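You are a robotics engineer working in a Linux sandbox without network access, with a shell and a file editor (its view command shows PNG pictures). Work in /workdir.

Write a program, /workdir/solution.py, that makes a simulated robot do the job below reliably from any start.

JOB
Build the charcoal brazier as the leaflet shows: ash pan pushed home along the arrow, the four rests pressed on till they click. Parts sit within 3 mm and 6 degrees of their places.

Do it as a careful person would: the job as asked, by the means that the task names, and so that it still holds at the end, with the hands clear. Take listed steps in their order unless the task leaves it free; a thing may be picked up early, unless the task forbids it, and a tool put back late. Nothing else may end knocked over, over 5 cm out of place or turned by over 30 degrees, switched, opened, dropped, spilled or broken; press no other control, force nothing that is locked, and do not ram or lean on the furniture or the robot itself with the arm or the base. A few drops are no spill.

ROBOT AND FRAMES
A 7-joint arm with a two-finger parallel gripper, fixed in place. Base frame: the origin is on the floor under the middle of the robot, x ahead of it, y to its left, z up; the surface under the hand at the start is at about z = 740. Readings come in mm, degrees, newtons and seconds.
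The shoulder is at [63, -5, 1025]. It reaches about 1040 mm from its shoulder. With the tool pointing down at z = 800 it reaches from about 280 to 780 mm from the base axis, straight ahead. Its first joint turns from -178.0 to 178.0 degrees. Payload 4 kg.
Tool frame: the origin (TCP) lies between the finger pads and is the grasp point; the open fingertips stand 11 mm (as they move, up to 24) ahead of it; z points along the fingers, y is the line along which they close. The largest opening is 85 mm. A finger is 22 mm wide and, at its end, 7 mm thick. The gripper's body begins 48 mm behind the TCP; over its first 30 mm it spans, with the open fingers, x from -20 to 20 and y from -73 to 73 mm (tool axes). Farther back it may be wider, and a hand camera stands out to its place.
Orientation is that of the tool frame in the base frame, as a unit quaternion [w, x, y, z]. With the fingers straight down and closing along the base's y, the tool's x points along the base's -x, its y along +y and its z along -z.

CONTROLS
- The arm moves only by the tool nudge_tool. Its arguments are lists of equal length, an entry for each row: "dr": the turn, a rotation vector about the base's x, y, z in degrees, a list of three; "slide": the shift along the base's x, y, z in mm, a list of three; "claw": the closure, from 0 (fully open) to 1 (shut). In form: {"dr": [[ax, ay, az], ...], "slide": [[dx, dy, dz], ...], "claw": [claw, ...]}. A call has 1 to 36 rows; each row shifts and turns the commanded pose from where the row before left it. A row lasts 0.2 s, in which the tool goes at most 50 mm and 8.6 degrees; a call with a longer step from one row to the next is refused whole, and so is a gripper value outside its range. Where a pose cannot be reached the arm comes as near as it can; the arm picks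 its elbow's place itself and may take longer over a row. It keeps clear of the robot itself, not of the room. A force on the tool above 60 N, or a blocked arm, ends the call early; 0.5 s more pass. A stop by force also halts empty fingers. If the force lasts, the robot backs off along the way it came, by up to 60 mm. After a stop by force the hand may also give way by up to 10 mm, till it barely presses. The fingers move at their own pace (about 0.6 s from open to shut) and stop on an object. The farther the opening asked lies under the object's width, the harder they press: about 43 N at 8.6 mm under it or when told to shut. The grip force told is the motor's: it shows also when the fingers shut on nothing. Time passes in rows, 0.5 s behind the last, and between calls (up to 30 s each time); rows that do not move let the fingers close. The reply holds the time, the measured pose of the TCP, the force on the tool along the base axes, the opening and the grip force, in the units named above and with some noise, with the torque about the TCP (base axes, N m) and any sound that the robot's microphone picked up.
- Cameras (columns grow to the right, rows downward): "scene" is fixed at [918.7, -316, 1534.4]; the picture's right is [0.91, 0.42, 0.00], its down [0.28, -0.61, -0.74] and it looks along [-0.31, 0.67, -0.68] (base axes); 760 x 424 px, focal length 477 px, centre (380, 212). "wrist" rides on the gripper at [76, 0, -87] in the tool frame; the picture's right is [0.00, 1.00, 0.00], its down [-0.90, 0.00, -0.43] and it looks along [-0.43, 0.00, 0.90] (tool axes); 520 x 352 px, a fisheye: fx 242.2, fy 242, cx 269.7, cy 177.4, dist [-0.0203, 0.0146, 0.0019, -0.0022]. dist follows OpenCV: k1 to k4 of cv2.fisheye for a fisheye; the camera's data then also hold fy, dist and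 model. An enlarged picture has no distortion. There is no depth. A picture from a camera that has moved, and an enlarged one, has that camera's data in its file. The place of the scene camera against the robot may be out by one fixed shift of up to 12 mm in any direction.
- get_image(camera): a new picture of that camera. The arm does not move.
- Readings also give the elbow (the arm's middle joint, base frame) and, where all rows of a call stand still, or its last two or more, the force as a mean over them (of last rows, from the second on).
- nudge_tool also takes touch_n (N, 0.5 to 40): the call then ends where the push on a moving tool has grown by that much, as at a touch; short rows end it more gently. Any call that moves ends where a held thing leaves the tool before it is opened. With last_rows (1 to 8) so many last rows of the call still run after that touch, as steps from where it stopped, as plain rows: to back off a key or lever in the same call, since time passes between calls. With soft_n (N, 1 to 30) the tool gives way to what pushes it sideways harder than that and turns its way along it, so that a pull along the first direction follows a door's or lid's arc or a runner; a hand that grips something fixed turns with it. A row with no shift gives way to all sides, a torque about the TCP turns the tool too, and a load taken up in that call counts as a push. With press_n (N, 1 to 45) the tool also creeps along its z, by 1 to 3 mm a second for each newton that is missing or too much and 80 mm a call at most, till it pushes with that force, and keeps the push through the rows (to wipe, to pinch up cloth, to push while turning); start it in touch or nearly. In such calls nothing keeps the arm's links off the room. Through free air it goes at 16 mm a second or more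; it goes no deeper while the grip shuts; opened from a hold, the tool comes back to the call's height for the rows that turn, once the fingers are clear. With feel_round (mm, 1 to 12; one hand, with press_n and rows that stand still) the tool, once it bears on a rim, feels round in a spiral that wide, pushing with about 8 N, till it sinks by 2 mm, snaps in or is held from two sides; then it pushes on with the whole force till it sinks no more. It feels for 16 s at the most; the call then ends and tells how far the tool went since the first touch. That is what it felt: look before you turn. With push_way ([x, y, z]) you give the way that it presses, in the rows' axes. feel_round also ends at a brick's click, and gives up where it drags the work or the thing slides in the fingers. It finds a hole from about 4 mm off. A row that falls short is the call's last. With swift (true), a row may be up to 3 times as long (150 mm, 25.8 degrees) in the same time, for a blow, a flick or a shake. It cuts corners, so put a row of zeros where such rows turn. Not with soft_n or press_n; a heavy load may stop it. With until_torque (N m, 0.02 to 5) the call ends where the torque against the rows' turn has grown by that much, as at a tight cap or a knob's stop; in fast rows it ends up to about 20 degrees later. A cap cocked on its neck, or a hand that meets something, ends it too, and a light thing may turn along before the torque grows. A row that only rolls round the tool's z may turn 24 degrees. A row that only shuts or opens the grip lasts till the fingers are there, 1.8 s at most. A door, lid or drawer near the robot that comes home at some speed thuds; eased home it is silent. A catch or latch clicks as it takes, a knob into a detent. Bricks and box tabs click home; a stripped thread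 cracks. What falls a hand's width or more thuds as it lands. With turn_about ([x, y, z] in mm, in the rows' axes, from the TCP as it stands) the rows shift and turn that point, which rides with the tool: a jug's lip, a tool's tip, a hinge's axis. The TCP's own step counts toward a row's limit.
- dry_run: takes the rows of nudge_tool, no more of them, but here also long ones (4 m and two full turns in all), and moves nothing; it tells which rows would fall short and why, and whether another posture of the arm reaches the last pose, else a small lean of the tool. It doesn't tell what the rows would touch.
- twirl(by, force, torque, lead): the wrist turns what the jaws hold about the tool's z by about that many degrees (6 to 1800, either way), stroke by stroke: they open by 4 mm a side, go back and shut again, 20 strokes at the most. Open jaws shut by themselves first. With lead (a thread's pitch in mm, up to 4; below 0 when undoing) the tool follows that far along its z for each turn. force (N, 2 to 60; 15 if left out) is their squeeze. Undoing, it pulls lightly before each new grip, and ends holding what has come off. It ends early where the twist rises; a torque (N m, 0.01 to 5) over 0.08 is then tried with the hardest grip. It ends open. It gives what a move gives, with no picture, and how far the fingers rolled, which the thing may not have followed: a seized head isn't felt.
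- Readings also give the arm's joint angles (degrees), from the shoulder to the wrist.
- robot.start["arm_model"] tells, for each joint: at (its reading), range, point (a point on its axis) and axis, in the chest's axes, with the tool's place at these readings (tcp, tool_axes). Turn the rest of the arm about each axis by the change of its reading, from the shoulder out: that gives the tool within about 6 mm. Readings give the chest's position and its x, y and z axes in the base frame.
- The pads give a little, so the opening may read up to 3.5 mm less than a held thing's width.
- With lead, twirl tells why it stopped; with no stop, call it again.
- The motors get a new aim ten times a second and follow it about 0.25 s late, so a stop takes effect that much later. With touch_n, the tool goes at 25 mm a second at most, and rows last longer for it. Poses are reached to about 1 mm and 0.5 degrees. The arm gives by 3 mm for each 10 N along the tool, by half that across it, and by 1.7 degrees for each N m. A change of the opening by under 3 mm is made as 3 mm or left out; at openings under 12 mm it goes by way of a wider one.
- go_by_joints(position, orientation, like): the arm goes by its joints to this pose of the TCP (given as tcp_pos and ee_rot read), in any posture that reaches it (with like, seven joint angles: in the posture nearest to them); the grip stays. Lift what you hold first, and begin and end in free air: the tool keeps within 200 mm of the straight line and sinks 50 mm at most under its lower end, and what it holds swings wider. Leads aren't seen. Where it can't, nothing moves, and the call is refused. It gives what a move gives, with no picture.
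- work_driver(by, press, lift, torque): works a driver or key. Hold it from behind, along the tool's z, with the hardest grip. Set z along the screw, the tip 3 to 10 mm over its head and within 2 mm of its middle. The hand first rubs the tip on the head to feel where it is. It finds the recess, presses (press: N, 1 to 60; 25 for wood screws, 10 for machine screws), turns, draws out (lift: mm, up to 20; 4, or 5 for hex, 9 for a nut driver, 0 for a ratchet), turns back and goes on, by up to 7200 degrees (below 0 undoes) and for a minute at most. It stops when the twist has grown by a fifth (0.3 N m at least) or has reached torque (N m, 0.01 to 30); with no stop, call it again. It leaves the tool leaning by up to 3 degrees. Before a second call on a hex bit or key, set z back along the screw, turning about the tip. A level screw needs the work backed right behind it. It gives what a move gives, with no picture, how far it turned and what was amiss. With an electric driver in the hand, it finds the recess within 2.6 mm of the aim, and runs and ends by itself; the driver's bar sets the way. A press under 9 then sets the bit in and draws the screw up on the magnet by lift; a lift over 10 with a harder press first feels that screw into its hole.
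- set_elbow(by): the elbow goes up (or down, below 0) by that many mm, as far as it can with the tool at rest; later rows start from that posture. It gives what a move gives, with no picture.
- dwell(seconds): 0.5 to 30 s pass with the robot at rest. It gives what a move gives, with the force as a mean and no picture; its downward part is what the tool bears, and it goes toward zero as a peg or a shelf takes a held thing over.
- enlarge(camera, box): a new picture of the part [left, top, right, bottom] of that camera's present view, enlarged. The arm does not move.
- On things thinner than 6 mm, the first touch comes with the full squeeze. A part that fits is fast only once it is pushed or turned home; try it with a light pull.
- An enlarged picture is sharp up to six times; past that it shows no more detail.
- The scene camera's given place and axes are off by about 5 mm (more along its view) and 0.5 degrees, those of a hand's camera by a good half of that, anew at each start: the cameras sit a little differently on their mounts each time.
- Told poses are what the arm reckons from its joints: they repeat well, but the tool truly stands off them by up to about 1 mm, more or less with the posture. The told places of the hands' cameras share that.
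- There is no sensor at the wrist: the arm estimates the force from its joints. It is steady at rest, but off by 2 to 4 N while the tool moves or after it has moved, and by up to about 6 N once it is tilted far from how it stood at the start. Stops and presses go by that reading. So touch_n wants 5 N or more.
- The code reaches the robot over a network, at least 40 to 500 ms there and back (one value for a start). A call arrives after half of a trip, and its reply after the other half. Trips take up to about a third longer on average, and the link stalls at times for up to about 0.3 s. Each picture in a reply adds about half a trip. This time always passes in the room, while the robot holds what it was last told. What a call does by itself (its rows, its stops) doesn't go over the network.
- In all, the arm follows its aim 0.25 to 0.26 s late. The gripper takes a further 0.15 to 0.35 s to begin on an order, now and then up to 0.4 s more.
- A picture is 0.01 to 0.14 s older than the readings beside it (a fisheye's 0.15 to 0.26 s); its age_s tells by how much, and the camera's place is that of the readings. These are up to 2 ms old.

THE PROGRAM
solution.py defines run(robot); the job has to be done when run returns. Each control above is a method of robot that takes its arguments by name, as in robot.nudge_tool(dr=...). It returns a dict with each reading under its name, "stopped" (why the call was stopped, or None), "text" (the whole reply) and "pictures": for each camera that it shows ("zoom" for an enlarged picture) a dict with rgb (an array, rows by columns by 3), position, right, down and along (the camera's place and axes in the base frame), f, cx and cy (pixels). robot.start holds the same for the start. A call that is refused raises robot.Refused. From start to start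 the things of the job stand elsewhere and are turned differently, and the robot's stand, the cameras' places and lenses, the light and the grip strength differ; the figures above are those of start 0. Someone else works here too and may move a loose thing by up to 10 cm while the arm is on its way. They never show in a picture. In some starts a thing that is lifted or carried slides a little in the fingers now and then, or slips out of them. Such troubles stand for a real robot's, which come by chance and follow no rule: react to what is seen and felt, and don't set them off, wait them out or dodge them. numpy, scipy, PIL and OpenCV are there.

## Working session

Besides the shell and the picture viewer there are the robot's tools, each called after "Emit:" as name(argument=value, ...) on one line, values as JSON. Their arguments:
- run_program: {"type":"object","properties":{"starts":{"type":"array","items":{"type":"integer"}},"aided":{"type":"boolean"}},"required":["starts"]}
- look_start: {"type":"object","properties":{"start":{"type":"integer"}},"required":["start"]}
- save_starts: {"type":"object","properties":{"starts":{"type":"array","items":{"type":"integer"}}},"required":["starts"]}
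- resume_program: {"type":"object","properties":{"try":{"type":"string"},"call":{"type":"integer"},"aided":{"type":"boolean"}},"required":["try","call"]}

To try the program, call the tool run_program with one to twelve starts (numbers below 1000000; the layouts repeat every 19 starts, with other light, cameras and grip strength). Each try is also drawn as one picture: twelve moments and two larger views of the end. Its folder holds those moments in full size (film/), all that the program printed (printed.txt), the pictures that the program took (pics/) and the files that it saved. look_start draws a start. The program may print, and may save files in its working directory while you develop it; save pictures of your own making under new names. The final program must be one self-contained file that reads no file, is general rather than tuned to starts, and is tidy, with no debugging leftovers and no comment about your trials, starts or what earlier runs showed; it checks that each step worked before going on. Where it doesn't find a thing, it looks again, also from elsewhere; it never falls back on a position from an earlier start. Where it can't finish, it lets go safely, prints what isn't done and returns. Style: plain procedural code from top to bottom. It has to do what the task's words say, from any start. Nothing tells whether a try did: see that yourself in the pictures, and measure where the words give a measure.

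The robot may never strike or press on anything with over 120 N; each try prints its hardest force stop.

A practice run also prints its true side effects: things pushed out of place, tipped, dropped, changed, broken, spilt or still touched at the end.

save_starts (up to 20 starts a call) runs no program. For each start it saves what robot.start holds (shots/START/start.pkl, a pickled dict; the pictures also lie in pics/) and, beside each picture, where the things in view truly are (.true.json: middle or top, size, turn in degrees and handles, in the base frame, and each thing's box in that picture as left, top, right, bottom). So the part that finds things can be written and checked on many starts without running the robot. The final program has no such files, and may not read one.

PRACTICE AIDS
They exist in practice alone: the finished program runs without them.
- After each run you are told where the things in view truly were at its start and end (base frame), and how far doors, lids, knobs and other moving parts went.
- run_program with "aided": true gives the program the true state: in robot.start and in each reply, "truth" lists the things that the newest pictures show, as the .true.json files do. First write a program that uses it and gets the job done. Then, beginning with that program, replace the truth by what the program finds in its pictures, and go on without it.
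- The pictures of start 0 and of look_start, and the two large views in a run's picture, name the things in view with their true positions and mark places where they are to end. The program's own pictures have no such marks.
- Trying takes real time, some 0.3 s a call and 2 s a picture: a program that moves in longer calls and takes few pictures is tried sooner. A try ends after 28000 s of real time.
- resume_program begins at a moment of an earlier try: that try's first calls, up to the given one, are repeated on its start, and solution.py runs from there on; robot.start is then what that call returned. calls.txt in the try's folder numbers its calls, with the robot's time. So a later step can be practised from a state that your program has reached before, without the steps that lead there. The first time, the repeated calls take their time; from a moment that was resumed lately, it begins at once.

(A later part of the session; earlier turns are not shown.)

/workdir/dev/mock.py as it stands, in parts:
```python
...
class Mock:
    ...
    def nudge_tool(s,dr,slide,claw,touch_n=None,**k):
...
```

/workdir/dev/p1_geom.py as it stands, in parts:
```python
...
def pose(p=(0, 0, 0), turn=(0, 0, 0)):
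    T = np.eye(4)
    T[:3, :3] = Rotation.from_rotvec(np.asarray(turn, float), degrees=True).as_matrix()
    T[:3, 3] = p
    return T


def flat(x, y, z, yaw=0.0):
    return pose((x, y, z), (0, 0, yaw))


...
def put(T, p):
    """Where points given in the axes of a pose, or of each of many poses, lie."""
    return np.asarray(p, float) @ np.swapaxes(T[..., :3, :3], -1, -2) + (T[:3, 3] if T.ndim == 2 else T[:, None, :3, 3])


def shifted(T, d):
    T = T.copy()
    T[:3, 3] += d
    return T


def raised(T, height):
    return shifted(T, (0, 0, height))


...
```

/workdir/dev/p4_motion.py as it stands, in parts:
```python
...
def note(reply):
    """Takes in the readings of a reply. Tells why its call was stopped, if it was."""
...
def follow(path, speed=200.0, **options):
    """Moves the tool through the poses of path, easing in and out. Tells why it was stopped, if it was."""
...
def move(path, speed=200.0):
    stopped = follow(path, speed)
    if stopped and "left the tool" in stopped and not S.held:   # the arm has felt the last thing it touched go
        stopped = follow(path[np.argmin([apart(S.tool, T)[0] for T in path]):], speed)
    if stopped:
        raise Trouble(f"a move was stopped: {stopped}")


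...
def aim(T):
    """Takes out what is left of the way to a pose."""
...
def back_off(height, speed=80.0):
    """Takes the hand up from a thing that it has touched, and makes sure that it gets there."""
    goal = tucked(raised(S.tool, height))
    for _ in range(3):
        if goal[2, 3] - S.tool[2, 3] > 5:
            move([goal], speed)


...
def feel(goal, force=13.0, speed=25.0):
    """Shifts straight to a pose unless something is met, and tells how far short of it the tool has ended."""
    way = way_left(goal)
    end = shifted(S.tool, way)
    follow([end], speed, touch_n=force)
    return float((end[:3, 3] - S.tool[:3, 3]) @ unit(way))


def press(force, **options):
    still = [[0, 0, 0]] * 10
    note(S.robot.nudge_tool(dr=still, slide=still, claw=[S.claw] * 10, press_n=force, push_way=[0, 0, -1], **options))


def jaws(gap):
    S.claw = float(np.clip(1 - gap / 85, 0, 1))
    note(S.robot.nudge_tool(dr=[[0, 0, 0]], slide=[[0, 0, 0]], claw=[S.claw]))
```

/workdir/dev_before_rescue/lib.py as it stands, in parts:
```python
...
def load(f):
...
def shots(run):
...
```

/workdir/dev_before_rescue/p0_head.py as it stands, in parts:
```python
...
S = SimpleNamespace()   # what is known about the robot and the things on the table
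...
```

```bash
cd /workdir; grep -B6 -A1 "#330 " runs/069_start158/log.txt | cut -c1-140; cat > solution.py <<'E'
def run(robot):
    def show(tag, r):
        print(tag, r["time_s"], r["tcp_pos"], r["contact_force"], r["finger_gap"], r["gripper_force"], r.get("heard"), r["stopped"])
        return r
    z = [[0, 0, 0]]
    show("start", robot.start)
    r = show("press", robot.nudge_tool(dr=z * 10, slide=z * 10, claw=[1] * 10, press_n=34, push_way=[0, 0, -1]))
    print(r["text"][-420:])
    show("dwell", robot.dwell(seconds=0.5))
    r = show("open", robot.nudge_tool(dr=z, slide=z, claw=[1 - 44 / 85]))
    print([l for l in r["text"].split("\n") if "heard" in l or "pop" in l or "command" in l])
    show("dwell", robot.dwell(seconds=0.5))
    for k in range(8):
        show("up5", robot.nudge_tool(dr=z, slide=[[0, 0, 5]], claw=[1 - 44 / 85]))
E
```

```text
  518   gauge pic63 share [0.76, 0.77] moved [-0.4 -0.  -1.1 -0.1 -0.4 -0.2] - 
  524   confirm frame True pic64 share [0.64] -
  528   gauge pic65 share [0.79, 0.8] moved [-0.1  0.  -1.4 -0.1 -0.6 -0.1] - 
  528   find_pin pic65 share 0.83 off [0.4 0.6]
  530     #329 rows 6  dz -29.0 tcp [492.  486.  879.1] F [-0.4 -1.2  1.9] gap 25.9 touch 13.0  
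  532   feel short 1.7
  532     #330 rows 10 press dz 0.0 tcp [492.  487.2 874.5] F [-8.  -9.2 34. ] gap 25.9 touch None  snap
  534     #331 rows 1  dz 0.0 tcp [491.9 487.1 875.3] F [-1.2  0.3 -1.8] gap 44.1 touch None  pop
```

Emit:
resume_program(try="runs/069_start158", call=329)

```text
start 158: the program ran to its end; ended at 547 s after 12 calls; force stops 0; side effects: none; picture: runs/070_start158/film.png
truly, at the start (base frame, mm): brazier frame middle [582.0, 363.0, 803.0], turned -49.0 degrees; brazier front middle [200.0, 384.0, 793.0], turned -45.0 degrees; brazier wall middle [228.0, 412.0, 793.0], turned -45.0 degrees; brazier wall middle [259.0, 443.0, 793.0], turned -45.0 degrees; brazier wall middle [287.0, 472.0, 793.0], turned -45.0 degrees; ash pan middle [456.0, 216.0, 757.0], turned 32.0 degrees; fire bowl middle [451.0, 628.0, 775.0], turned 135.0 degrees; fire grate middle [655.0, -41.0, 756.0], turned 178.0 degrees; round griddle middle [755.0, 154.0, 760.0], turned -22.0 degrees; griddle rest middle [438.0, 405.0, 755.0], turned -111.0 degrees; griddle rest middle [307.0, 772.0, 755.0], turned -74.0 degrees; griddle rest middle [145.0, 579.0, 755.0], turned 147.0 degrees; griddle rest middle [565.0, 95.0, 755.0], turned -79.0 degrees
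truly, at the end (base frame, mm): brazier frame middle [539.0, 390.0, 803.0], turned -19.0 degrees; brazier wall middle [563.0, 461.0, 803.0], turned 161.0 degrees; brazier wall middle [468.0, 414.0, 803.0], turned -109.0 degrees; ash pan middle [530.0, 365.0, 775.0], turned -19.0 degrees; fire bowl middle [538.0, 389.0, 836.0], turned 161.0 degrees; fire grate middle [537.0, 389.0, 820.0], turned 161.0 degrees; round griddle middle [755.0, 154.0, 760.0], turned -22.0 degrees; griddle rest middle [403.0, 441.0, 755.0], turned -111.0 degrees; griddle rest middle [307.0, 772.0, 755.0], turned -74.0 degrees; griddle rest middle [492.0, 486.0, 869.0], turned 157.0 degrees; griddle rest middle [634.0, 436.0, 868.0], turned -67.0 degrees; charcoal brazier leaflet middle [824.0, 439.0, 873.0], turned -47.0 degrees
start 531.8 [491.7, 486.1, 879.1] [-0.4, -1.2, 1.9] 25.9 33.3 None None
press 534.5 [492.2, 487.1, 874.9] [-7.9, -8.4, 34.0] 25.9 32.7 None None
01, 0.814, 0.581, 0.009]
contact_force: [-7.9, -8.4, 34.0]
mean force: [-6.2, -6.53, 25.2]
ft_torque: [-0.28, -0.2, 0.31]
finger_gap: 25.9
gripper_force: 32.7
joint angles: [55.2, 55.2, 18.4, 51.1, -15.5, 74.7, 30.4]
elbow: [262.0, 282.0, 1263.0]
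joints allow a turn about the tool's z of: [220.0, -160.0]
chest position: [-0.7, -0.7, 1024.9]
chest axes: [[1.0, 0.0, 0.0008], [0.0, 1.0, 0.0008], [-0.0008, -0.0008, 1.0]]
dwell 535.7 [492.3, 487.2, 874.9] [-8.0, -8.3, 33.9] 25.9 32.8 None None
open 537.7 [492.1, 487.0, 875.1] [-0.2, -0.4, -1.7] 44.1 0.0 None None
[]
dwell 538.9 [492.1, 487.1, 875.4] [-0.1, -0.4, -1.6] 44.1 0.0 None None
up5 539.7 [499.6, 485.0, 868.3] [5.9, -1.7, 15.5] 47.6 6.5 None None
up5 541.1 [497.2, 485.9, 865.5] [-2.5, -2.0, 3.2] 45.8 0.3 None stopped in row 1: the held thing left the tool; the commanded pose is now the measured one
up5 542.0 [497.4, 486.3, 869.5] [-1.6, -1.1, 0.9] 45.1 0.1 None None
up5 542.8 [497.3, 485.6, 873.7] [0.6, -0.8, -1.2] 44.1 0.1 None None
up5 543.7 [497.0, 485.6, 878.7] [-1.1, -1.1, -0.5] 44.1 0.0 None None
up5 545.3 [497.1, 485.3, 883.7] [-0.7, 0.3, -1.4] 44.1 0.2 None None
up5 546.2 [497.1, 485.6, 888.3] [0.5, -1.4, -1.4] 44.1 0.0 None None
up5 547.1 [496.9, 485.2, 893.0] [-0.9, -1.0, -0.5] 44.1 0.0 None None
```

```bash
cd /workdir && export OMP_NUM_THREADS=1 && python - <<'E'
import pickle,numpy as np,glob
Z=pickle.load(open('/workdir/runs/069_start158/shots.pkl','rb')); G=Z[66]['grip']
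src=''.join(open(f).read() for f in sorted(glob.glob('/workdir/dev/p[0-4]_*.py')))
open('/workdir/dev/exp13.py','w').write('G = np.array(%r)\n'%G.round(5).tolist()+'''
class Ear:
    def __init__(s, r): s.r = r; s.log = []
    def nudge_tool(s, **k):
        r = s.r.nudge_tool(**k)
        if r.get("heard"): s.log.append(r["heard"])
        return r
    def dwell(s, **k): return s.r.dwell(**k)
def heard():
    h, S.robot.log = S.robot.log, []; return h
def run(robot):
    S.robot = Ear(robot); S.claw = 1.0; S.held = None; S.clicked = False; S.things = []; note(robot.start)
    R = S.tool @ G; rest = flat(R[0, 3], R[1, 3], 852); hold = S.tool
    jaws(44); back_off(55)
    for dx, dy, lean, mode in [(0,0,0,"t30"),(0,0,0,"p45"),(0,0,12,"t30"),(0,0,12,"p45"),(0,0,-12,"t36"),(0,0,24,"t36"),(3,0,0,"t36"),(0,3,12,"t36"),(-3,0,12,"t36"),(0,0,0,"t20")]:
        jaws(0)
        ori = hold @ pose(turn=(0, lean, 0))
        on_top = shifted(ori, put(rest, (dx, dy, 31)) - put(ori, (0, 0, 24)))
        move([raised(on_top, 14)], 60); aim(raised(on_top, 14))
        s = feel(raised(on_top, -1)); z0 = S.tool[:3, 3].copy(); f0 = S.reply["contact_force"][2]
        if mode[0] == "t": follow([raised(S.tool, -40)], 25, touch_n=float(mode[1:]))
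        else: press(45)
        print(dx, dy, lean, mode, "short %.1f" % s, f0, "moved", (S.tool[:3, 3] - z0).round(1), S.reply["contact_force"], (S.reply["stopped"] or "")[:48], heard(), end=" | ")
        z = S.tool[2, 3]; follow([raised(S.tool, 45)], 250); print("lift %.0f" % (S.tool[2, 3] - z), heard(), end=" | "); back_off(15)
        jaws(44); follow([raised(hold, 25)], 60); aim(raised(hold, 25)); feel(raised(hold, -1)); jaws(0)
        follow([raised(S.tool, 16)], 25); print("pull", S.reply["contact_force"][2], S.gap, heard(), end=" ")
        feel(hold, 8); jaws(44); back_off(55); print(heard())
''')
open('/workdir/solution.py','w').write(src+open('/workdir/dev/exp13.py').read())
E
python -c "import ast;ast.parse(open('/workdir/solution.py').read())"
```

```text
(no output)
```

Emit:
resume_program(try="runs/069_start158", call=329)

```text
start 158: the program ran to its end; ended at 772 s after 156 calls; force stops 0; side effects: none; picture: runs/071_start158/film.png
truly, at the start (base frame, mm): brazier frame middle [582.0, 363.0, 803.0], turned -49.0 degrees; brazier front middle [200.0, 384.0, 793.0], turned -45.0 degrees; brazier wall middle [228.0, 412.0, 793.0], turned -45.0 degrees; brazier wall middle [259.0, 443.0, 793.0], turned -45.0 degrees; brazier wall middle [287.0, 472.0, 793.0], turned -45.0 degrees; ash pan middle [456.0, 216.0, 757.0], turned 32.0 degrees; fire bowl middle [451.0, 628.0, 775.0], turned 135.0 degrees; fire grate middle [655.0, -41.0, 756.0], turned 178.0 degrees; round griddle middle [755.0, 154.0, 760.0], turned -22.0 degrees; griddle rest middle [438.0, 405.0, 755.0], turned -111.0 degrees; griddle rest middle [307.0, 772.0, 755.0], turned -74.0 degrees; griddle rest middle [145.0, 579.0, 755.0], turned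 147.0 degrees; griddle rest middle [565.0, 95.0, 755.0], turned -79.0 degrees
truly, at the end (base frame, mm): brazier frame middle [539.0, 391.0, 803.0], turned -19.0 degrees; brazier wall middle [563.0, 462.0, 803.0], turned 161.0 degrees; brazier wall middle [468.0, 416.0, 803.0], turned -109.0 degrees; ash pan middle [530.0, 366.0, 775.0], turned -19.0 degrees; fire bowl middle [539.0, 391.0, 836.0], turned 161.0 degrees; fire grate middle [538.0, 390.0, 820.0], turned 161.0 degrees; round griddle middle [755.0, 154.0, 760.0], turned -22.0 degrees; griddle rest middle [403.0, 441.0, 755.0], turned -111.0 degrees; griddle rest middle [307.0, 772.0, 755.0], turned -74.0 degrees; griddle rest middle [493.0, 487.0, 868.0], turned 145.0 degrees; griddle rest middle [634.0, 437.0, 868.0], turned -68.0 degrees; charcoal brazier leaflet middle [824.0, 439.0, 873.0], turned -47.0 degrees
0 0 0 t30 short 1.7 1.7 moved [ 0.6  0.6 -1.1] [1.0, -0.7, -0.4] stopped in row 6: the force on the tool changed  ['snap'] | lift 42 [] | pull -16.7 25.9 [] []
0 0 0 p45 short 0.9 0.9 moved [ 0.   0.  -0.4] [-12.0, -15.1, 45.3]  [] | lift 10 [] | pull -16.4 25.9 [] []
0 0 12 t30 short 1.1 1.0 moved [-0.8 -0.7 -0.2] [-2.4, -1.8, 2.3] stopped in row 6: the force on the tool changed  [] | lift 43 [] | pull -17.3 25.9 [] []
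0 0 12 p45 short 1.3 2.3 moved [ 0.   0.1 -0.5] [-13.5, -13.5, 44.8]  [] | lift 10 [] | pull -17.2 25.9 [] []
0 0 -12 t36 short 0.4 -0.9 moved [0.  0.1 0. ] [-0.2, -1.6, 1.4] stopped in row 7: the force on the tool changed  [] | lift 31 [] | pull -16.7 25.9 [] []
0 0 24 t36 short 1.0 0.5 moved [-0.3 -0.2 -0.4] [-2.7, -3.2, 3.1] stopped in row 7: the force on the tool changed  [] | lift 44 [] | pull -19.7 25.9 [] []
3 0 0 t36 short 0.6 -0.2 moved [-0.2  0.6 -0.2] [-1.5, -3.5, 2.8] stopped in row 7: the force on the tool changed  [] | lift 44 [] | pull -18.5 25.5 [] []
0 3 12 t36 short 1.1 3.5 moved [-0.2 -0.1  0.1] [-3.5, 0.0, 2.3] stopped in row 8: the force on the tool changed  [] | lift 43 [] | pull -16.9 25.5 [] []
-3 0 12 t36 short 1.0 1.8 moved [-0.7 -1.6 -0.2] [-3.6, -3.6, 2.9] stopped in row 7: the force on the tool changed  [] | lift 44 [] | pull -17.9 25.2 [] []
0 0 0 t20 short 0.8 2.1 moved [-0.2 -0.1  0. ] [-1.8, -2.6, 3.6] stopped in row 5: the force on the tool changed  [] | lift 44 [] | pull -18.2 25.2 [] []
```

```bash
cd /workdir; cat dev/p4*.py
```

```text
# ---------------------------------------------------------------- what the arm can reach, and what is in its way

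def polar(T):
    """Azimuth and radius round the arm's base, height, the hand's twist against the azimuth, and its lean."""
    out = T[:3, 3] - SHOULDER
    upright = T @ np.diag([1.0, -1.0, -1.0, 1.0])
    yaw = yaw_of(upright)
    lean = turn_of(flat(0, 0, 0, -yaw) @ upright)
    return np.array([bearing(out), np.hypot(*out[:2]), T[2, 3], wrap(yaw - bearing(out)), *lean[:2]])


def unpolar(v):
    p = SHOULDER + v[1] * heading(v[0])
    return flat(p[0], p[1], v[2], v[0] + v[3]) @ pose(turn=(v[4], v[5], 0)) @ np.diag([1.0, -1.0, -1.0, 1.0])


def wrist_of(T):
    return T[..., :3, 3] - WRIST * T[..., :3, 2] - SHOULDER


def stretch(T):
    """How far the wrist is from the shoulder at tool poses; infinite where the arm can't take a pose.

    Poses at which the upper arm would lean back count as such: the shoulder flips over there.
    """
    x, y, z = np.moveaxis(wrist_of(T), -1, 0)
    out, span = np.hypot(x, y), np.sqrt(x * x + y * y + z * z)
    upper, fore = (np.arctan2(z, out) + side * np.arccos(np.clip((span ** 2 + a * a - b * b) / (2 * span * a), -1, 1))
                   for side, a, b in ((1, UPPER_ARM, FOREARM), (-1, FOREARM, UPPER_ARM)))
    straight = (x * T[..., 0, 2] + y * T[..., 1, 2]) / out * np.cos(fore) + T[..., 2, 2] * np.sin(fore)
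    off_base = np.linalg.norm(T[..., :2, 3] - SHOULDER[:2], axis=-1)
    return np.where((258 < span) & (span < REACH) & (upper < 1.52) & (off_base > 225) & (straight > -0.4), span, np.inf)


def strain(tools):
    """How awkward rows of tool poses are; infinite if one is out of reach or twists the wrist too far."""
    tools = np.asarray(tools)
    twist = abs(wrap(bearing(tools[..., :3, 1]) + 90 - bearing(wrist_of(tools)))).max(-1)
    return np.maximum(0, stretch(tools).max(-1) - 680) / 20 + np.where(twist < 155, (twist / 130) ** 4, np.inf)


def others(*left_out):
    return [t for t in S.things if t is not S.held and t not in left_out]


def in_the_way(m, poses, things, margin):
    """The things that a shape comes too near at any of the poses."""
    return [t for t in things if touching(m, poses, SHAPES[t.kind], t.pose, margin)]


def grounded(m, poses):
    """At which of the poses a shape goes into the table, or into the plate that the arm stands on."""
    points = put(poses, m.skin)
    over_table, over_plate = put(inv(S.edge), points)[..., 1] > -3, (abs(points[..., :2]) < (200, 250)).all(2)
    return ((points[..., 2] < TABLE) & (over_table | over_plate)).any(1)


def burden():
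    """The hand and what it holds, as shapes with their poses in the tool's axes."""
    return [(hand_shape(round(S.gap)), np.eye(4))] + ([(SHAPES[S.held.kind], S.grip)] if S.held else [])


def headroom():
    """The height at which things are carried over all else but the leaflet."""
    tops = [put(t.pose, SHAPES[t.kind].bounds)[:, 2].max() for t in others() if t.kind != "leaflet"]
    return max(tops + [TABLE + 126]) + (30 if S.held and S.held.kind in FACES else 20)  # a panel may slide unseen


def overhead(T):
    lowest = min(put(T @ G, m.skin)[:, 2].min() for m, G in burden())
    return raised(T, max(0, headroom() - lowest))


def tucked(T):
    """The nearest pose, further in or out, that is within reach and clear of the leaflet."""
    outward = heading(bearing(T[:3, 3] - SHOULDER))
    tall = [t for t in S.things if t.kind == "leaflet"]
    for d in sorted(range(-400, 250, 8), key=abs):
        U = shifted(T, d * outward)
        if stretch(U) < np.inf and not any(in_the_way(m, [U @ G], tall, 12) for m, G in burden()):
            return U
    return T


# ---------------------------------------------------------------- moving the arm

def note(reply):
    """Takes in the readings of a reply. Tells why its call was stopped, if it was."""
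    w, x, y, z = reply["ee_rot"]
    S.reply = reply
    S.tool = pose(reply["tcp_pos"], Rotation.from_quat([x, y, z, w]).as_rotvec(degrees=True))
    S.gap = reply["finger_gap"]
    S.clicked = S.clicked or "snap" in str(reply.get("heard"))
    if S.held and S.gap < 1:
        thing, S.held = S.held, None
        thing.lost = S.tool @ S.grip
        raise Trouble(f"the {thing.kind} has left the fingers")
    if S.held and S.gap < S.width - 1.5:    # the fingers are closing further, maybe on nothing
        S.width = S.gap
        note(S.robot.dwell(seconds=0.5))
    return reply.get("stopped")


def between(A, B, t):
    T = pose(turn=t * turn_of(B @ inv(A))) @ A
    T[:3, 3] = A[:3, 3] + t * (B[:3, 3] - A[:3, 3])
    return T


def follow(path, speed=200.0, **options):
    """Moves the tool through the poses of path, easing in and out. Tells why it was stopped, if it was."""
    path = [S.tool] + list(path)
    steps = [apart(A, B) for A, B in zip(path, path[1:])]
    clock = np.r_[0, np.cumsum([max(d / speed, a / 40, 1e-6) for d, a in steps])] / ROW_TIME
    calls = int(np.ceil(clock[-1] / 29))
    span = clock[-1] / calls
    easing = [0.3, 0.65] if speed > 60 and span > 2 else []
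    pace = np.array(easing + [1.0] * int(np.ceil(span - 2 * sum(easing))) + easing[::-1])
    for call in range(calls):
        last, slide, dr = S.tool, [], []
        for t in span * (call + np.cumsum(pace) / pace.sum()):
            k = min(np.searchsorted(clock, t) - 1, len(steps) - 1)
            T = between(path[k], path[k + 1], (t - clock[k]) / (clock[k + 1] - clock[k]))
            d, w = T[:3, 3] - last[:3, 3], turn_of(T @ inv(last))
            share = 1 / max(1, np.linalg.norm(d) / 49, np.linalg.norm(w) / 8.4)
            slide.append((d * share).tolist())
            dr.append((w * share).tolist())
            last = between(last, T, share)
        stopped = note(S.robot.nudge_tool(dr=dr, slide=slide, claw=[S.claw] * len(dr), **options))
        if stopped:
            break
    return stopped


def move(path, speed=200.0):
    stopped = follow(path, speed)
    if stopped and "left the tool" in stopped and not S.held:   # the arm has felt the last thing it touched go
        stopped = follow(path[np.argmin([apart(S.tool, T)[0] for T in path]):], speed)
    if stopped:
        raise Trouble(f"a move was stopped: {stopped}")


def way_left(T):
    """The shift that brings the held part, or else the TCP, to where it is at a pose of the tool.

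    It is given in whole mm, since the arm goes by those.
    """
    point = S.grip[:3, 3] if S.held else np.zeros(3)
    return np.rint(put(T, point) - put(S.tool, point))


def aim(T):
    """Takes out what is left of the way to a pose."""
    if apart(S.tool, T)[1] > 0.7:
        move([T], 60)
    if way_left(T).any():
        move([shifted(S.tool, way_left(T))], 60)
    if np.linalg.norm(way_left(T)) > 3 or apart(S.tool, T)[1] > 2:
        raise Trouble("a pose was not reached")


def rise():
    """Goes straight up till the hand and what it holds are above the things on the table."""
    height = overhead(S.tool)[2, 3] - S.tool[2, 3]
    if height > 3:
        move([tucked(raised(S.tool, h)) for h in np.linspace(0, height, int(height / 25) + 2)[1:]], 150)


def back_off(height, speed=80.0):
    """Takes the hand up from a thing that it has touched, and makes sure that it gets there."""
    goal = tucked(raised(S.tool, height))
    for _ in range(3):
        if goal[2, 3] - S.tool[2, 3] > 5:
            move([goal], speed)


def travel(goal):
    """Takes the hand up, round the arm's base and down to a pose."""
    rise()
    top = overhead(goal)
    a, b = polar(S.tool), polar(top)
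    bend, roll = S.reply["joint angles"][5:]
    a[3] = roll + wrap(a[3] - roll) if bend > 0 else a[3]
    count = int(abs((b - a) / (5, 40, 40, 10, 10, 10)).max()) + 2
    move([tucked(overhead(unpolar(a + (b - a) * t))) for t in np.linspace(0, 1, count)[1:]], 230)
    height = top[2, 3] - goal[2, 3]
    if height > 3 or apart(S.tool, goal)[0] > 6:
        move([tucked(raised(goal, h)) for h in np.linspace(height, 0, int(height / 25) + 2)[1:-1]] + [goal], 120)


def hop(goal):
    """Goes straight to a pose if it is near and the way is free, else over the things."""
    way = [between(S.tool, goal, t) for t in np.linspace(0, 1, 12)[1:]]
    swept = [(m, [T @ G for T in way]) for m, G in burden()]
    lowest = min(put(T, m.skin)[:, 2].min() for m, poses in swept for T in poses)
    if (apart(S.tool, goal)[0] < 200 and strain(way) < np.inf and lowest > TABLE + 10
            and not any(in_the_way(m, poses, others(), 10) for m, poses in swept)):
        move(way, 100)
    else:
        travel(goal)


def straighten():
    """Brings the arm back into line when its elbow has swung aside or its wrist has flipped over."""
    az, joints = bearing(wrist_of(S.tool)), S.reply["joint angles"]
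    if abs(joints[0] - az) > 35 or joints[5] < 0:
        twist = np.clip(polar(S.tool)[3], -140, 140)
        T = tool_at(SHOULDER + 440 * heading(az) + (0, 0, 40), az + twist)
        travel(T)
        x, y, z, w = Rotation.from_matrix(T[:3, :3]).as_quat()
        note(S.robot.go_by_joints(position=T[:3, 3].tolist(), orientation=[w, x, y, z],
                                  like=[az, 12, 0, 88, 0, 80, twist]))


def feel(goal, force=13.0, speed=25.0):
    """Shifts straight to a pose unless something is met, and tells how far short of it the tool has ended."""
    way = way_left(goal)
    end = shifted(S.tool, way)
    follow([end], speed, touch_n=force)
    return float((end[:3, 3] - S.tool[:3, 3]) @ unit(way))


def press(force, **options):
    still = [[0, 0, 0]] * 10
    note(S.robot.nudge_tool(dr=still, slide=still, claw=[S.claw] * 10, press_n=force, push_way=[0, 0, -1], **options))


def jaws(gap):
    S.claw = float(np.clip(1 - gap / 85, 0, 1))
    note(S.robot.nudge_tool(dr=[[0, 0, 0]], slide=[[0, 0, 0]], claw=[S.claw]))
```

```bash
cd /workdir; cat dev/p7*.py | head -420
```

```text
# ---------------------------------------------------------------- taking, holding and letting go

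def grasp(thing, grip):
    """Closes the fingers on a thing. Tells whether it has: it may have been moved since it was seen."""
    S.last_grip, kind, before = grip, thing.kind, thing.pose
    jaws(grip.opening)
    travel(thing.pose @ flat(0, 0, 50) @ grip.pose)
    view = picture(put(thing.pose, 1.3 * SHAPES["rack" if thing.state == "racked" else kind].bounds))
    if thing.state == "loose" and not spot(thing, [view], surroundings(thing, 30)):
        thing.upset = True
        seek(thing)
        return False
    if thing.state != "loose" and not confirm(thing, view):
        thing.lost = thing.pose if thing.state == "astray" else None
        raise Trouble(f"the {kind} is not where it was left")
    distance, angle = apart(before, thing.pose)
    if distance > 10 or angle > 8 or thing.kind != kind:
        return False
    aim(thing.pose @ flat(0, 0, 40) @ grip.pose)
    if feel(thing.pose @ grip.pose) > 3:
        raise Trouble(f"the fingers met something beside the {kind}")
    close_on(thing, grip)
    return True


def close_on(thing, grip):
    jaws(0)
    if not grip.width - min(3.5, 0.6 * grip.width) < S.gap < grip.width + 3:
        raise Trouble(f"the fingers have not closed on the {thing.kind}")
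    S.held, S.width, S.clicked, thing.lost = thing, S.gap, False, None
    S.grip = S.taken = inv(grip.pose)


def held_bounds():
    return put(S.tool @ S.taken, SHAPES[S.held.kind].bounds)


def measure_grip(view=None):
    """Measures how the held part sits in the fingers. Tells whether it is still about where it was taken."""
    m, T = SHAPES[S.held.kind], S.tool @ S.taken
    view = view or picture(held_bounds())
    pitch = 0.15 if S.held.kind in FACES else 1     # a panel is seen edge on, so its pitch and height hardly show
    slight, far = (1.5, 0.7, 1.5, 1, 2 * pitch, 1), (5, 1, 6, 3, 9 * pitch ** 2, 3)
    results = [fit(m, T, [view], spread, axes=S.tool) for spread in (slight, far)]
    slid = results[1][1] > results[0][1] + 0.1
    T, share = results[slid]
    if share < {"wall": 0.35, "front": 0.35, "griddle": 0.56}.get(S.held.kind, 0.5):
        return False
    S.grip = inv(S.tool) @ T
    S.taken = S.grip if slid else S.taken
    return True


def gauge(view=None):
    if not measure_grip(view):
        raise Trouble(f"the {S.held.kind} has slid too far in the fingers")


def let_go():
    """Opens the fingers and takes them up and off what they held."""
    S.held = None
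    jaws(S.last_grip.opening)
    back_off(55)


def set_down(goal):
    """Lowers the held thing to a pose on the table, and lets go of it where it comes to stand."""
    thing, end = S.held, goal @ inv(S.grip)
    hop(raised(end, 30))
    short = feel(raised(end, -1))
    if thing.kind == "toppled rest" and tilt_of(goal) > 80:
        thing.kind, goal = "rest", goal @ ON_ITS_SIDE
    level = abs(goal[2, 3] - TABLE) + tilt_of(goal) < 0.5
    thing.state, thing.lost = ("loose", None) if level and short < 14 else ("astray", goal)
    set_pose(thing, goal)
    let_go()


def swing_down(goal):
    """Stands the griddle, hanging from its handle, on its far edge and lowers it round that edge towards a pose."""
    end, side = goal @ inv(S.taken), np.sign(inv(S.taken)[0, 3])
    hinge = goal @ flat(-99 * side, 0, 0)
    swings = [hinge @ pose(turn=(0, -a * side, 0)) @ inv(hinge) for a in (75, 60, 45, 30, 15)]
    way = [shifted(end, (T @ end - end)[:3, 3] + (0, 0, 10)) for T in swings]
    S.grip = inv(way[0]) @ swings[0] @ goal
    start = tucked(raised(way[0], 20))
    travel(start)
    S.grip, inward = S.taken, (start - way[0])[:3, 3] * (1, 1, 0)
    move([shifted(T, share * inward) for T, share in zip(way, (1, 1, 1, 0.5, 0))], 50)


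def put_in_rack(goal):
    """Stands the held panel in its slot of the rack."""
    panel, stand = S.held, inv(S.rack.pose) @ goal
    travel(overhead(goal @ inv(S.grip)))
    view = picture(put(S.rack.pose, SHAPES["rack"].bounds))
    confirm(S.rack, view)
    gauge()
    shorts = []
    for aside in 2 * (0, 1.3, -1.3, 2.6, -2.6, 3.9, -3.9):
        end = S.rack.pose @ stand @ flat(0, aside, 0) @ inv(S.grip)
        move([raised(end, 52)], 60)
        shorts.append(feel(raised(end, -1)))
        if shorts[-1] < max(14, max(shorts) - 15):  # a panel that has slid ends higher, in the slot and beside it
            panel.state, panel.pose = "racked", S.rack.pose @ stand
            return let_go()
    raise Trouble(f"the {panel.kind} does not go into the rack")


def carry(thing, plan):
    """Lifts a thing to another place on the table, or a panel into the rack."""
    if grasp(thing, plan.grip):
        move([raised(S.tool, 30)], 60)
        gauge()
        (put_in_rack if thing.kind in FACES else set_down)(plan.way[0])


def slide(thing, plan):
    """Grips a thing that is too heavy or too far away to be lifted, and slides it over the table."""
    if not grasp(thing, plan.grip):
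        return
    for P in plan.way[::-1]:
        stopped = follow([P @ plan.grip.pose], 25, touch_n=28)
        if stopped or S.gap > S.width + 2.5:    # it has begun to twist out of the fingers
            break
    set_pose(thing, flat(*(S.tool @ S.grip)[:2, 3], TABLE, yaw_of(S.tool @ S.grip)))
    let_go()
    seek(thing)
    if stopped:
        raise Trouble(f"the {thing.kind} does not slide")


def drag(thing, plan):
    """Presses the shut fingers on a fallen part and drags it along."""
    jaws(0)
    travel(raised(plan.tool, 25))
    feel(raised(plan.tool, -25), 10)
    press(12)
    way = plan.shift * min(1, 190 / np.linalg.norm(plan.shift))
    thing.lost = shifted(plan.goal, way - plan.shift)
    follow([shifted(S.tool, way)], 35, press_n=12, push_way=[0, 0, -1])
    back_off(40, 20)


def scoop(panel, plan):
    """Gets a finger under an edge of a lying panel, raises that edge, grips it and stands the panel in the rack."""
    S.last_grip, before = plan.grip, panel.pose
    jaws(plan.grip.opening)
    view = look_from_above(put(before, SHAPES[panel.kind].middle), 110, 300)
    if not confirm(panel, view) or apart(before, panel.pose)[0] > 5:
        panel.lost = panel.pose
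        return
    _, outside, entry, *way = plan.path
    travel(outside)
    aim(outside)
    panel.lost = panel.pose
    if feel(entry, 10) > 3:
        raise Trouble(f"the finger does not get under the {panel.kind}")
    move(way, 30)
    close_on(panel, plan.grip)
    put_in_rack(plan.way[0])


def shift(thing, plan):
    """Moves a thing as planned, once the plan's way is free."""
    if plan.blockers:
        make_room(plan, plan.way[0] if thing is S.frame else S.frame.pose)
    else:
        plan.act(thing, plan)


def make_room(plan, frame):
    """Sets aside a thing that is in the way of a plan, to where it won't be in the pan's way into the frame either."""
    thing = plan.blockers[0]
    sweep = plan.sweep + [(SHAPES["pan"], [frame @ P for P in PAN_WAY])] * (thing.kind != "pan")
    review(thing.pose[:3, 3], thing)
    aside = plan_elsewhere(thing, sweep=sweep)
    if aside.blockers:
        thing.stuck = True
        raise Trouble(f"the {thing.kind} can't be set aside")
    aside.act(thing, aside)


# ---------------------------------------------------------------- putting parts on the frame

def lookout(top):
    """A tool pose near top from which the brazier shows well past the held part."""
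    m = brazier()
    points = put(S.frame.pose, m.points[::4])
    options = []
    for d in [np.zeros(3)] + [r * heading(a) for r in (90, 170) for a in range(0, 360, 45)]:
        T = tucked(shifted(top, d))
        shown = share_in_view(points, T, [(m, S.frame.pose), (SHAPES[S.held.kind], T @ S.grip)])
        options.append((min(shown, 0.25) - np.linalg.norm(d) / 2500, T))
    return max(options, key=lambda option: option[0])[1]


def measure_frame(place):
    """Brings the held part near a place on the frame, and measures where the frame stands."""
    for _ in range(4):
        travel(lookout(overhead(S.frame.pose @ place @ inv(S.grip))))
        if S.held.kind == "griddle":    # it swings down if it slides
            gauge()
        view = picture(put(S.frame.pose, brazier().bounds))
        if confirm(S.frame, view):
            return
        if not spot(S.frame, [view], surroundings(S.frame, 110)):
            seek(S.frame)
    raise Trouble("the frame can't be made out")


def line_up(place):
    """Brings the held part over a place on the frame, measuring both. Gives the tool's pose with the part there."""
    measure_frame(place)
    travel(overhead(S.frame.pose @ place @ inv(S.grip)))
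    gauge()
    goal = S.frame.pose @ place @ inv(S.grip)
    entry = raised(goal, max(25, 136 - place[2, 3]))
    if strain([entry, goal]) == np.inf or in_the_way(hand_shape(round(S.gap)), [entry, goal], others(), 0):
        raise Trouble(f"the {S.held.kind} sits badly in the fingers")
    aim(entry)
    return goal


def lower_in(site):
    """Lowers a panel, the bowl, the grate or the griddle into its place. Tells whether it went all the way."""
    goal = line_up(site)
    if S.held.kind in ("grate", "griddle") and feel(raised(goal, 18)) < 3:  # nothing centres these two: look again
        view = picture(np.vstack([put(S.frame.pose @ flat(0, 0, 60), SHAPES["bowl"].bounds), held_bounds()]))
        gauge(view)
        confirm(S.frame, view, spread=(2, 2, 0, 0, 0, 0.3))
        goal = S.frame.pose @ site @ inv(S.grip)
        aim(raised(goal, 18))
    return feel(raised(goal, -3)) < (36 if S.held.kind in FACES else 7)


def find_pin(site):
    """Measures the held rest and its pin in one picture. Gives the tool's pose with the rest on the pin."""
    goal = S.frame.pose @ site @ inv(S.grip)
    travel(tucked(overhead(shifted(goal, -30 * heading(bearing(goal[:3, 0]))))))
    pin = raised(S.frame.pose @ site, -site[2, 3])
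    view = picture(np.vstack([held_bounds(), put(pin, 1.05 * PIN.bounds)]))
    gauge(view)
    steps = np.arange(-3, 4, 1.5)
    results = [fit(PIN, shifted(pin, d), [view], (0.7, 0.7, 0, 0, 0, 0), blinds=[(SHAPES["rest"], S.tool @ S.grip)])
               for d in box(steps, steps, (0,))]
    seen, share = max(results, key=lambda result: result[1] - 0.03 * apart(pin, result[0])[0])
    return raised(seen if share > 0.5 else pin, site[2, 3]) @ inv(S.grip)


def press_on(site):
    """Sets a rest on its pin and presses it. Tells whether it is on the pin."""
    measure_frame(site)
    goal = find_pin(site)
    aim(raised(goal, 30))
    if 7 < feel(goal) < 19:     # it stands on the pin's tip
        press(30, feel_round=4)
    if way_left(goal)[2] > -7 and not S.clicked:
        press(34)
    return way_left(goal)[2] > -7


def push_down(rest):
    """Presses on the top of a rest that has slid in the fingers instead of clicking."""
    jaws(0)
    on_top = shifted(S.tool, put(rest.pose, (0, 0, 31)) - put(S.tool, (0, 0, fingertip(0))))
    aim(raised(on_top, 14))
    if feel(raised(on_top, -1)) < 9:
        press(45)
    back_off(30)


def slide_in(site):
    """Slides the pan through the front till the fingers are near it. Tells whether it got so far."""
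    if feel(line_up(PAN_WAY[0])) > 3:
        raise Trouble("something is in the pan's way")
    gauge()
    first, last = (S.frame.pose @ P @ inv(S.grip) for P in (PAN_WAY[0], PAN_WAY[-1]))
    aim(first)
    if feel(last, 9) > 4:
        move([first], 60)
        return False
    feel(raised(last, -4))
    return True


def push_home(pan, site):
    """Pushes the pan by its knob along the arrow."""
    push = next((P for P in PUSHES if push_fits(P, S.frame.pose, others(pan))), None)
    if push is None:
        raise Trouble("the pan's knob can't be reached")
    out = (inv(S.frame.pose) @ pan.pose)[1, 3] - site[1, 3]
    start, end = (S.frame.pose @ site @ flat(0, y, 0) @ push for y in (out - 9, 3))
    jaws(0)
    travel(raised(start, 40))
    if feel(start) > 3:
        raise Trouble("something is behind the pan's knob")
    feel(end, 10)
    move([S.tool @ inv(push) @ flat(0, -12, 0) @ push], 40)
    pan.pose = S.frame.pose @ site


def sits(part, site):
    """Looks at a part that was put on the frame, and tells whether it is at its site."""
    across = (S.frame.pose @ site)[:3, 1] * (part.kind in FACES)    # a panel's height shows only from the side
    aside = -150 * across * np.sign(across @ (part.pose[:3, 3] - SHOULDER))
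    for _ in range(3):
        middle = put(S.frame.pose, (0, -95, 0) if part.kind == "pan" else 0.5 * site[:3, 3])
        view = look_from_above(middle, 150, 330, aside=aside)
        if confirm(S.frame, view):
            break
        seek(S.frame)
    spread = (2, 2, 1.5, 1, 1, 2 * bool(PERIOD[part.kind]))
    T, share = fit(SHAPES[part.kind], part.pose, [view], spread, blinds=blinds(part))
    if share > 0.35:
        part.pose = T
    off = inv(S.frame.pose @ site) @ T
    distance = np.linalg.norm(off[:3, 3] * (1, 1, 0.5 if part.kind in LEEWAY else 1))
    return share > 0.35 and distance < LEEWAY.get(part.kind, 4) + 0.4 * part.tries and np.linalg.norm(turn_of(off)) < 5


def still_in_place():
    """Looks whether the parts with the most play have been jolted. Those that have are no longer counted as built."""
    parts = [t for t in built() if t.kind in ("pan", "grate")]
    for part in parts:
        if sits(part, part.site):
            part.pose = S.frame.pose @ part.site
        else:
            part.state = "astray"
    return all(part.state == "built" for part in parts)


def fetch(kind, site):
    """Takes the handiest part of a kind. Gives its site, or None if something else had to be done first."""
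    sites = alike(kind, site)
    ways = [way_to(kind, s, S.frame.pose) for s in sites]

    def effort(part, T):
        plan = best_plan(part, T, ways)
        return plan.cost if plan else np.inf

    def handy(T):
        plan = best_plan(part, shifted(T, 10 * heading(bearing(T[:3, 3] - SHOULDER))), ways)
        return plan and not plan.blockers

    def takeable(T):
        return effort(part, T) < np.inf or (kind == "wall" and effort(part, T @ UPSIDE_DOWN) < np.inf)

    parts = [t for t in S.things if t.kind == kind and t.state != "built"]
    for t in parts:
        if kind == "wall" and t.upset and effort(t, t.pose @ UPSIDE_DOWN) < effort(t, t.pose):
            t.pose = t.pose @ UPSIDE_DOWN
    part = min(parts, key=lambda t: min(effort(t, t.pose), 1000) - 100 * (t.state == "astray"))
    if kind == "pan":
        review(put(S.frame.pose, PAN_WAY[0][:3, 3]))
    if part.state == "loose":
        review(part.pose[:3, 3], part)
    if part.kind != kind:
        return None
    plan = best_plan(part, part.pose, ways)
    if not plan and part.state == "racked":
        raise Trouble(f"the {kind} can't be brought to the frame")
    if not plan:
        shift(part, plan_rerack(part, takeable) if kind in FACES else plan_elsewhere(part, handy))
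    elif plan.blockers:
        make_room(plan, S.frame.pose)
    elif grasp(part, plan.grip):
        move([raised(S.tool, 30)], 60)
        gauge()
        return next(s for s, way in zip(sites, ways) if way is plan.way)
    return None


def landed(kind, site):
    """A part that has fallen into its site, or a pan that only needs pushing; and that site, turned as the part is."""
    for part, turned in product(S.things, alike(kind, site)):
        if (part.kind, part.state) == (kind, "astray") and (part.upset or kind == "pan"):
            off = inv(S.frame.pose @ turned) @ part.pose
            off[1, 3] -= np.clip(off[1, 3], -75, 0) * (kind == "pan")
            if np.linalg.norm(off[:3, 3]) < 7 and np.linalg.norm(turn_of(off)) < (18 if kind == "rest" else 6):
                return part, turned
    return None, site


def install(kind, site):
    """One attempt at a step of the leaflet, or at what has to come first."""
    straighten()
    for thing in S.things:
        if thing.lost is not None:
            find_fallen(thing)
    if not built() and not workable(S.frame.pose):
        review(S.frame.pose[:3, 3], S.frame)
        return shift(S.frame, plan_frame())
    rest = next((t for t in S.things if t.kind == "toppled rest"), None)
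    if rest and kind == "rest":
        return shift(rest, plan_righting(rest, rest.pose) or plan_elsewhere(rest, lambda T: plan_righting(rest, T)))
    if kind == "griddle" and any((t.kind, t.state) == (kind, "loose") for t in S.things) and not still_in_place():
        return
    S.clicked = False
    part, site = landed(kind, site)
    if not part:
        site = fetch(kind, site)
        if site is None:
            return
        seat = {"pan": slide_in, "rest": press_on}.get(kind, lower_in)
        if not any(seat(site) for _ in range(3)):
            raise Trouble(f"the {kind} does not go into its place")
        part = S.held
        part.pose, part.state = S.tool @ S.grip if kind == "pan" else S.frame.pose @ site, "astray"
        let_go()
    if kind == "pan":
        push_home(part, site)
    if kind == "rest" and not S.clicked:
        push_down(part)
    if (kind == "rest" and S.clicked) or sits(part, site):
        part.state, part.site, part.pose = "built", site, S.frame.pose @ site
    part.tries, part.upset = part.tries + 1, False


def recover():
```

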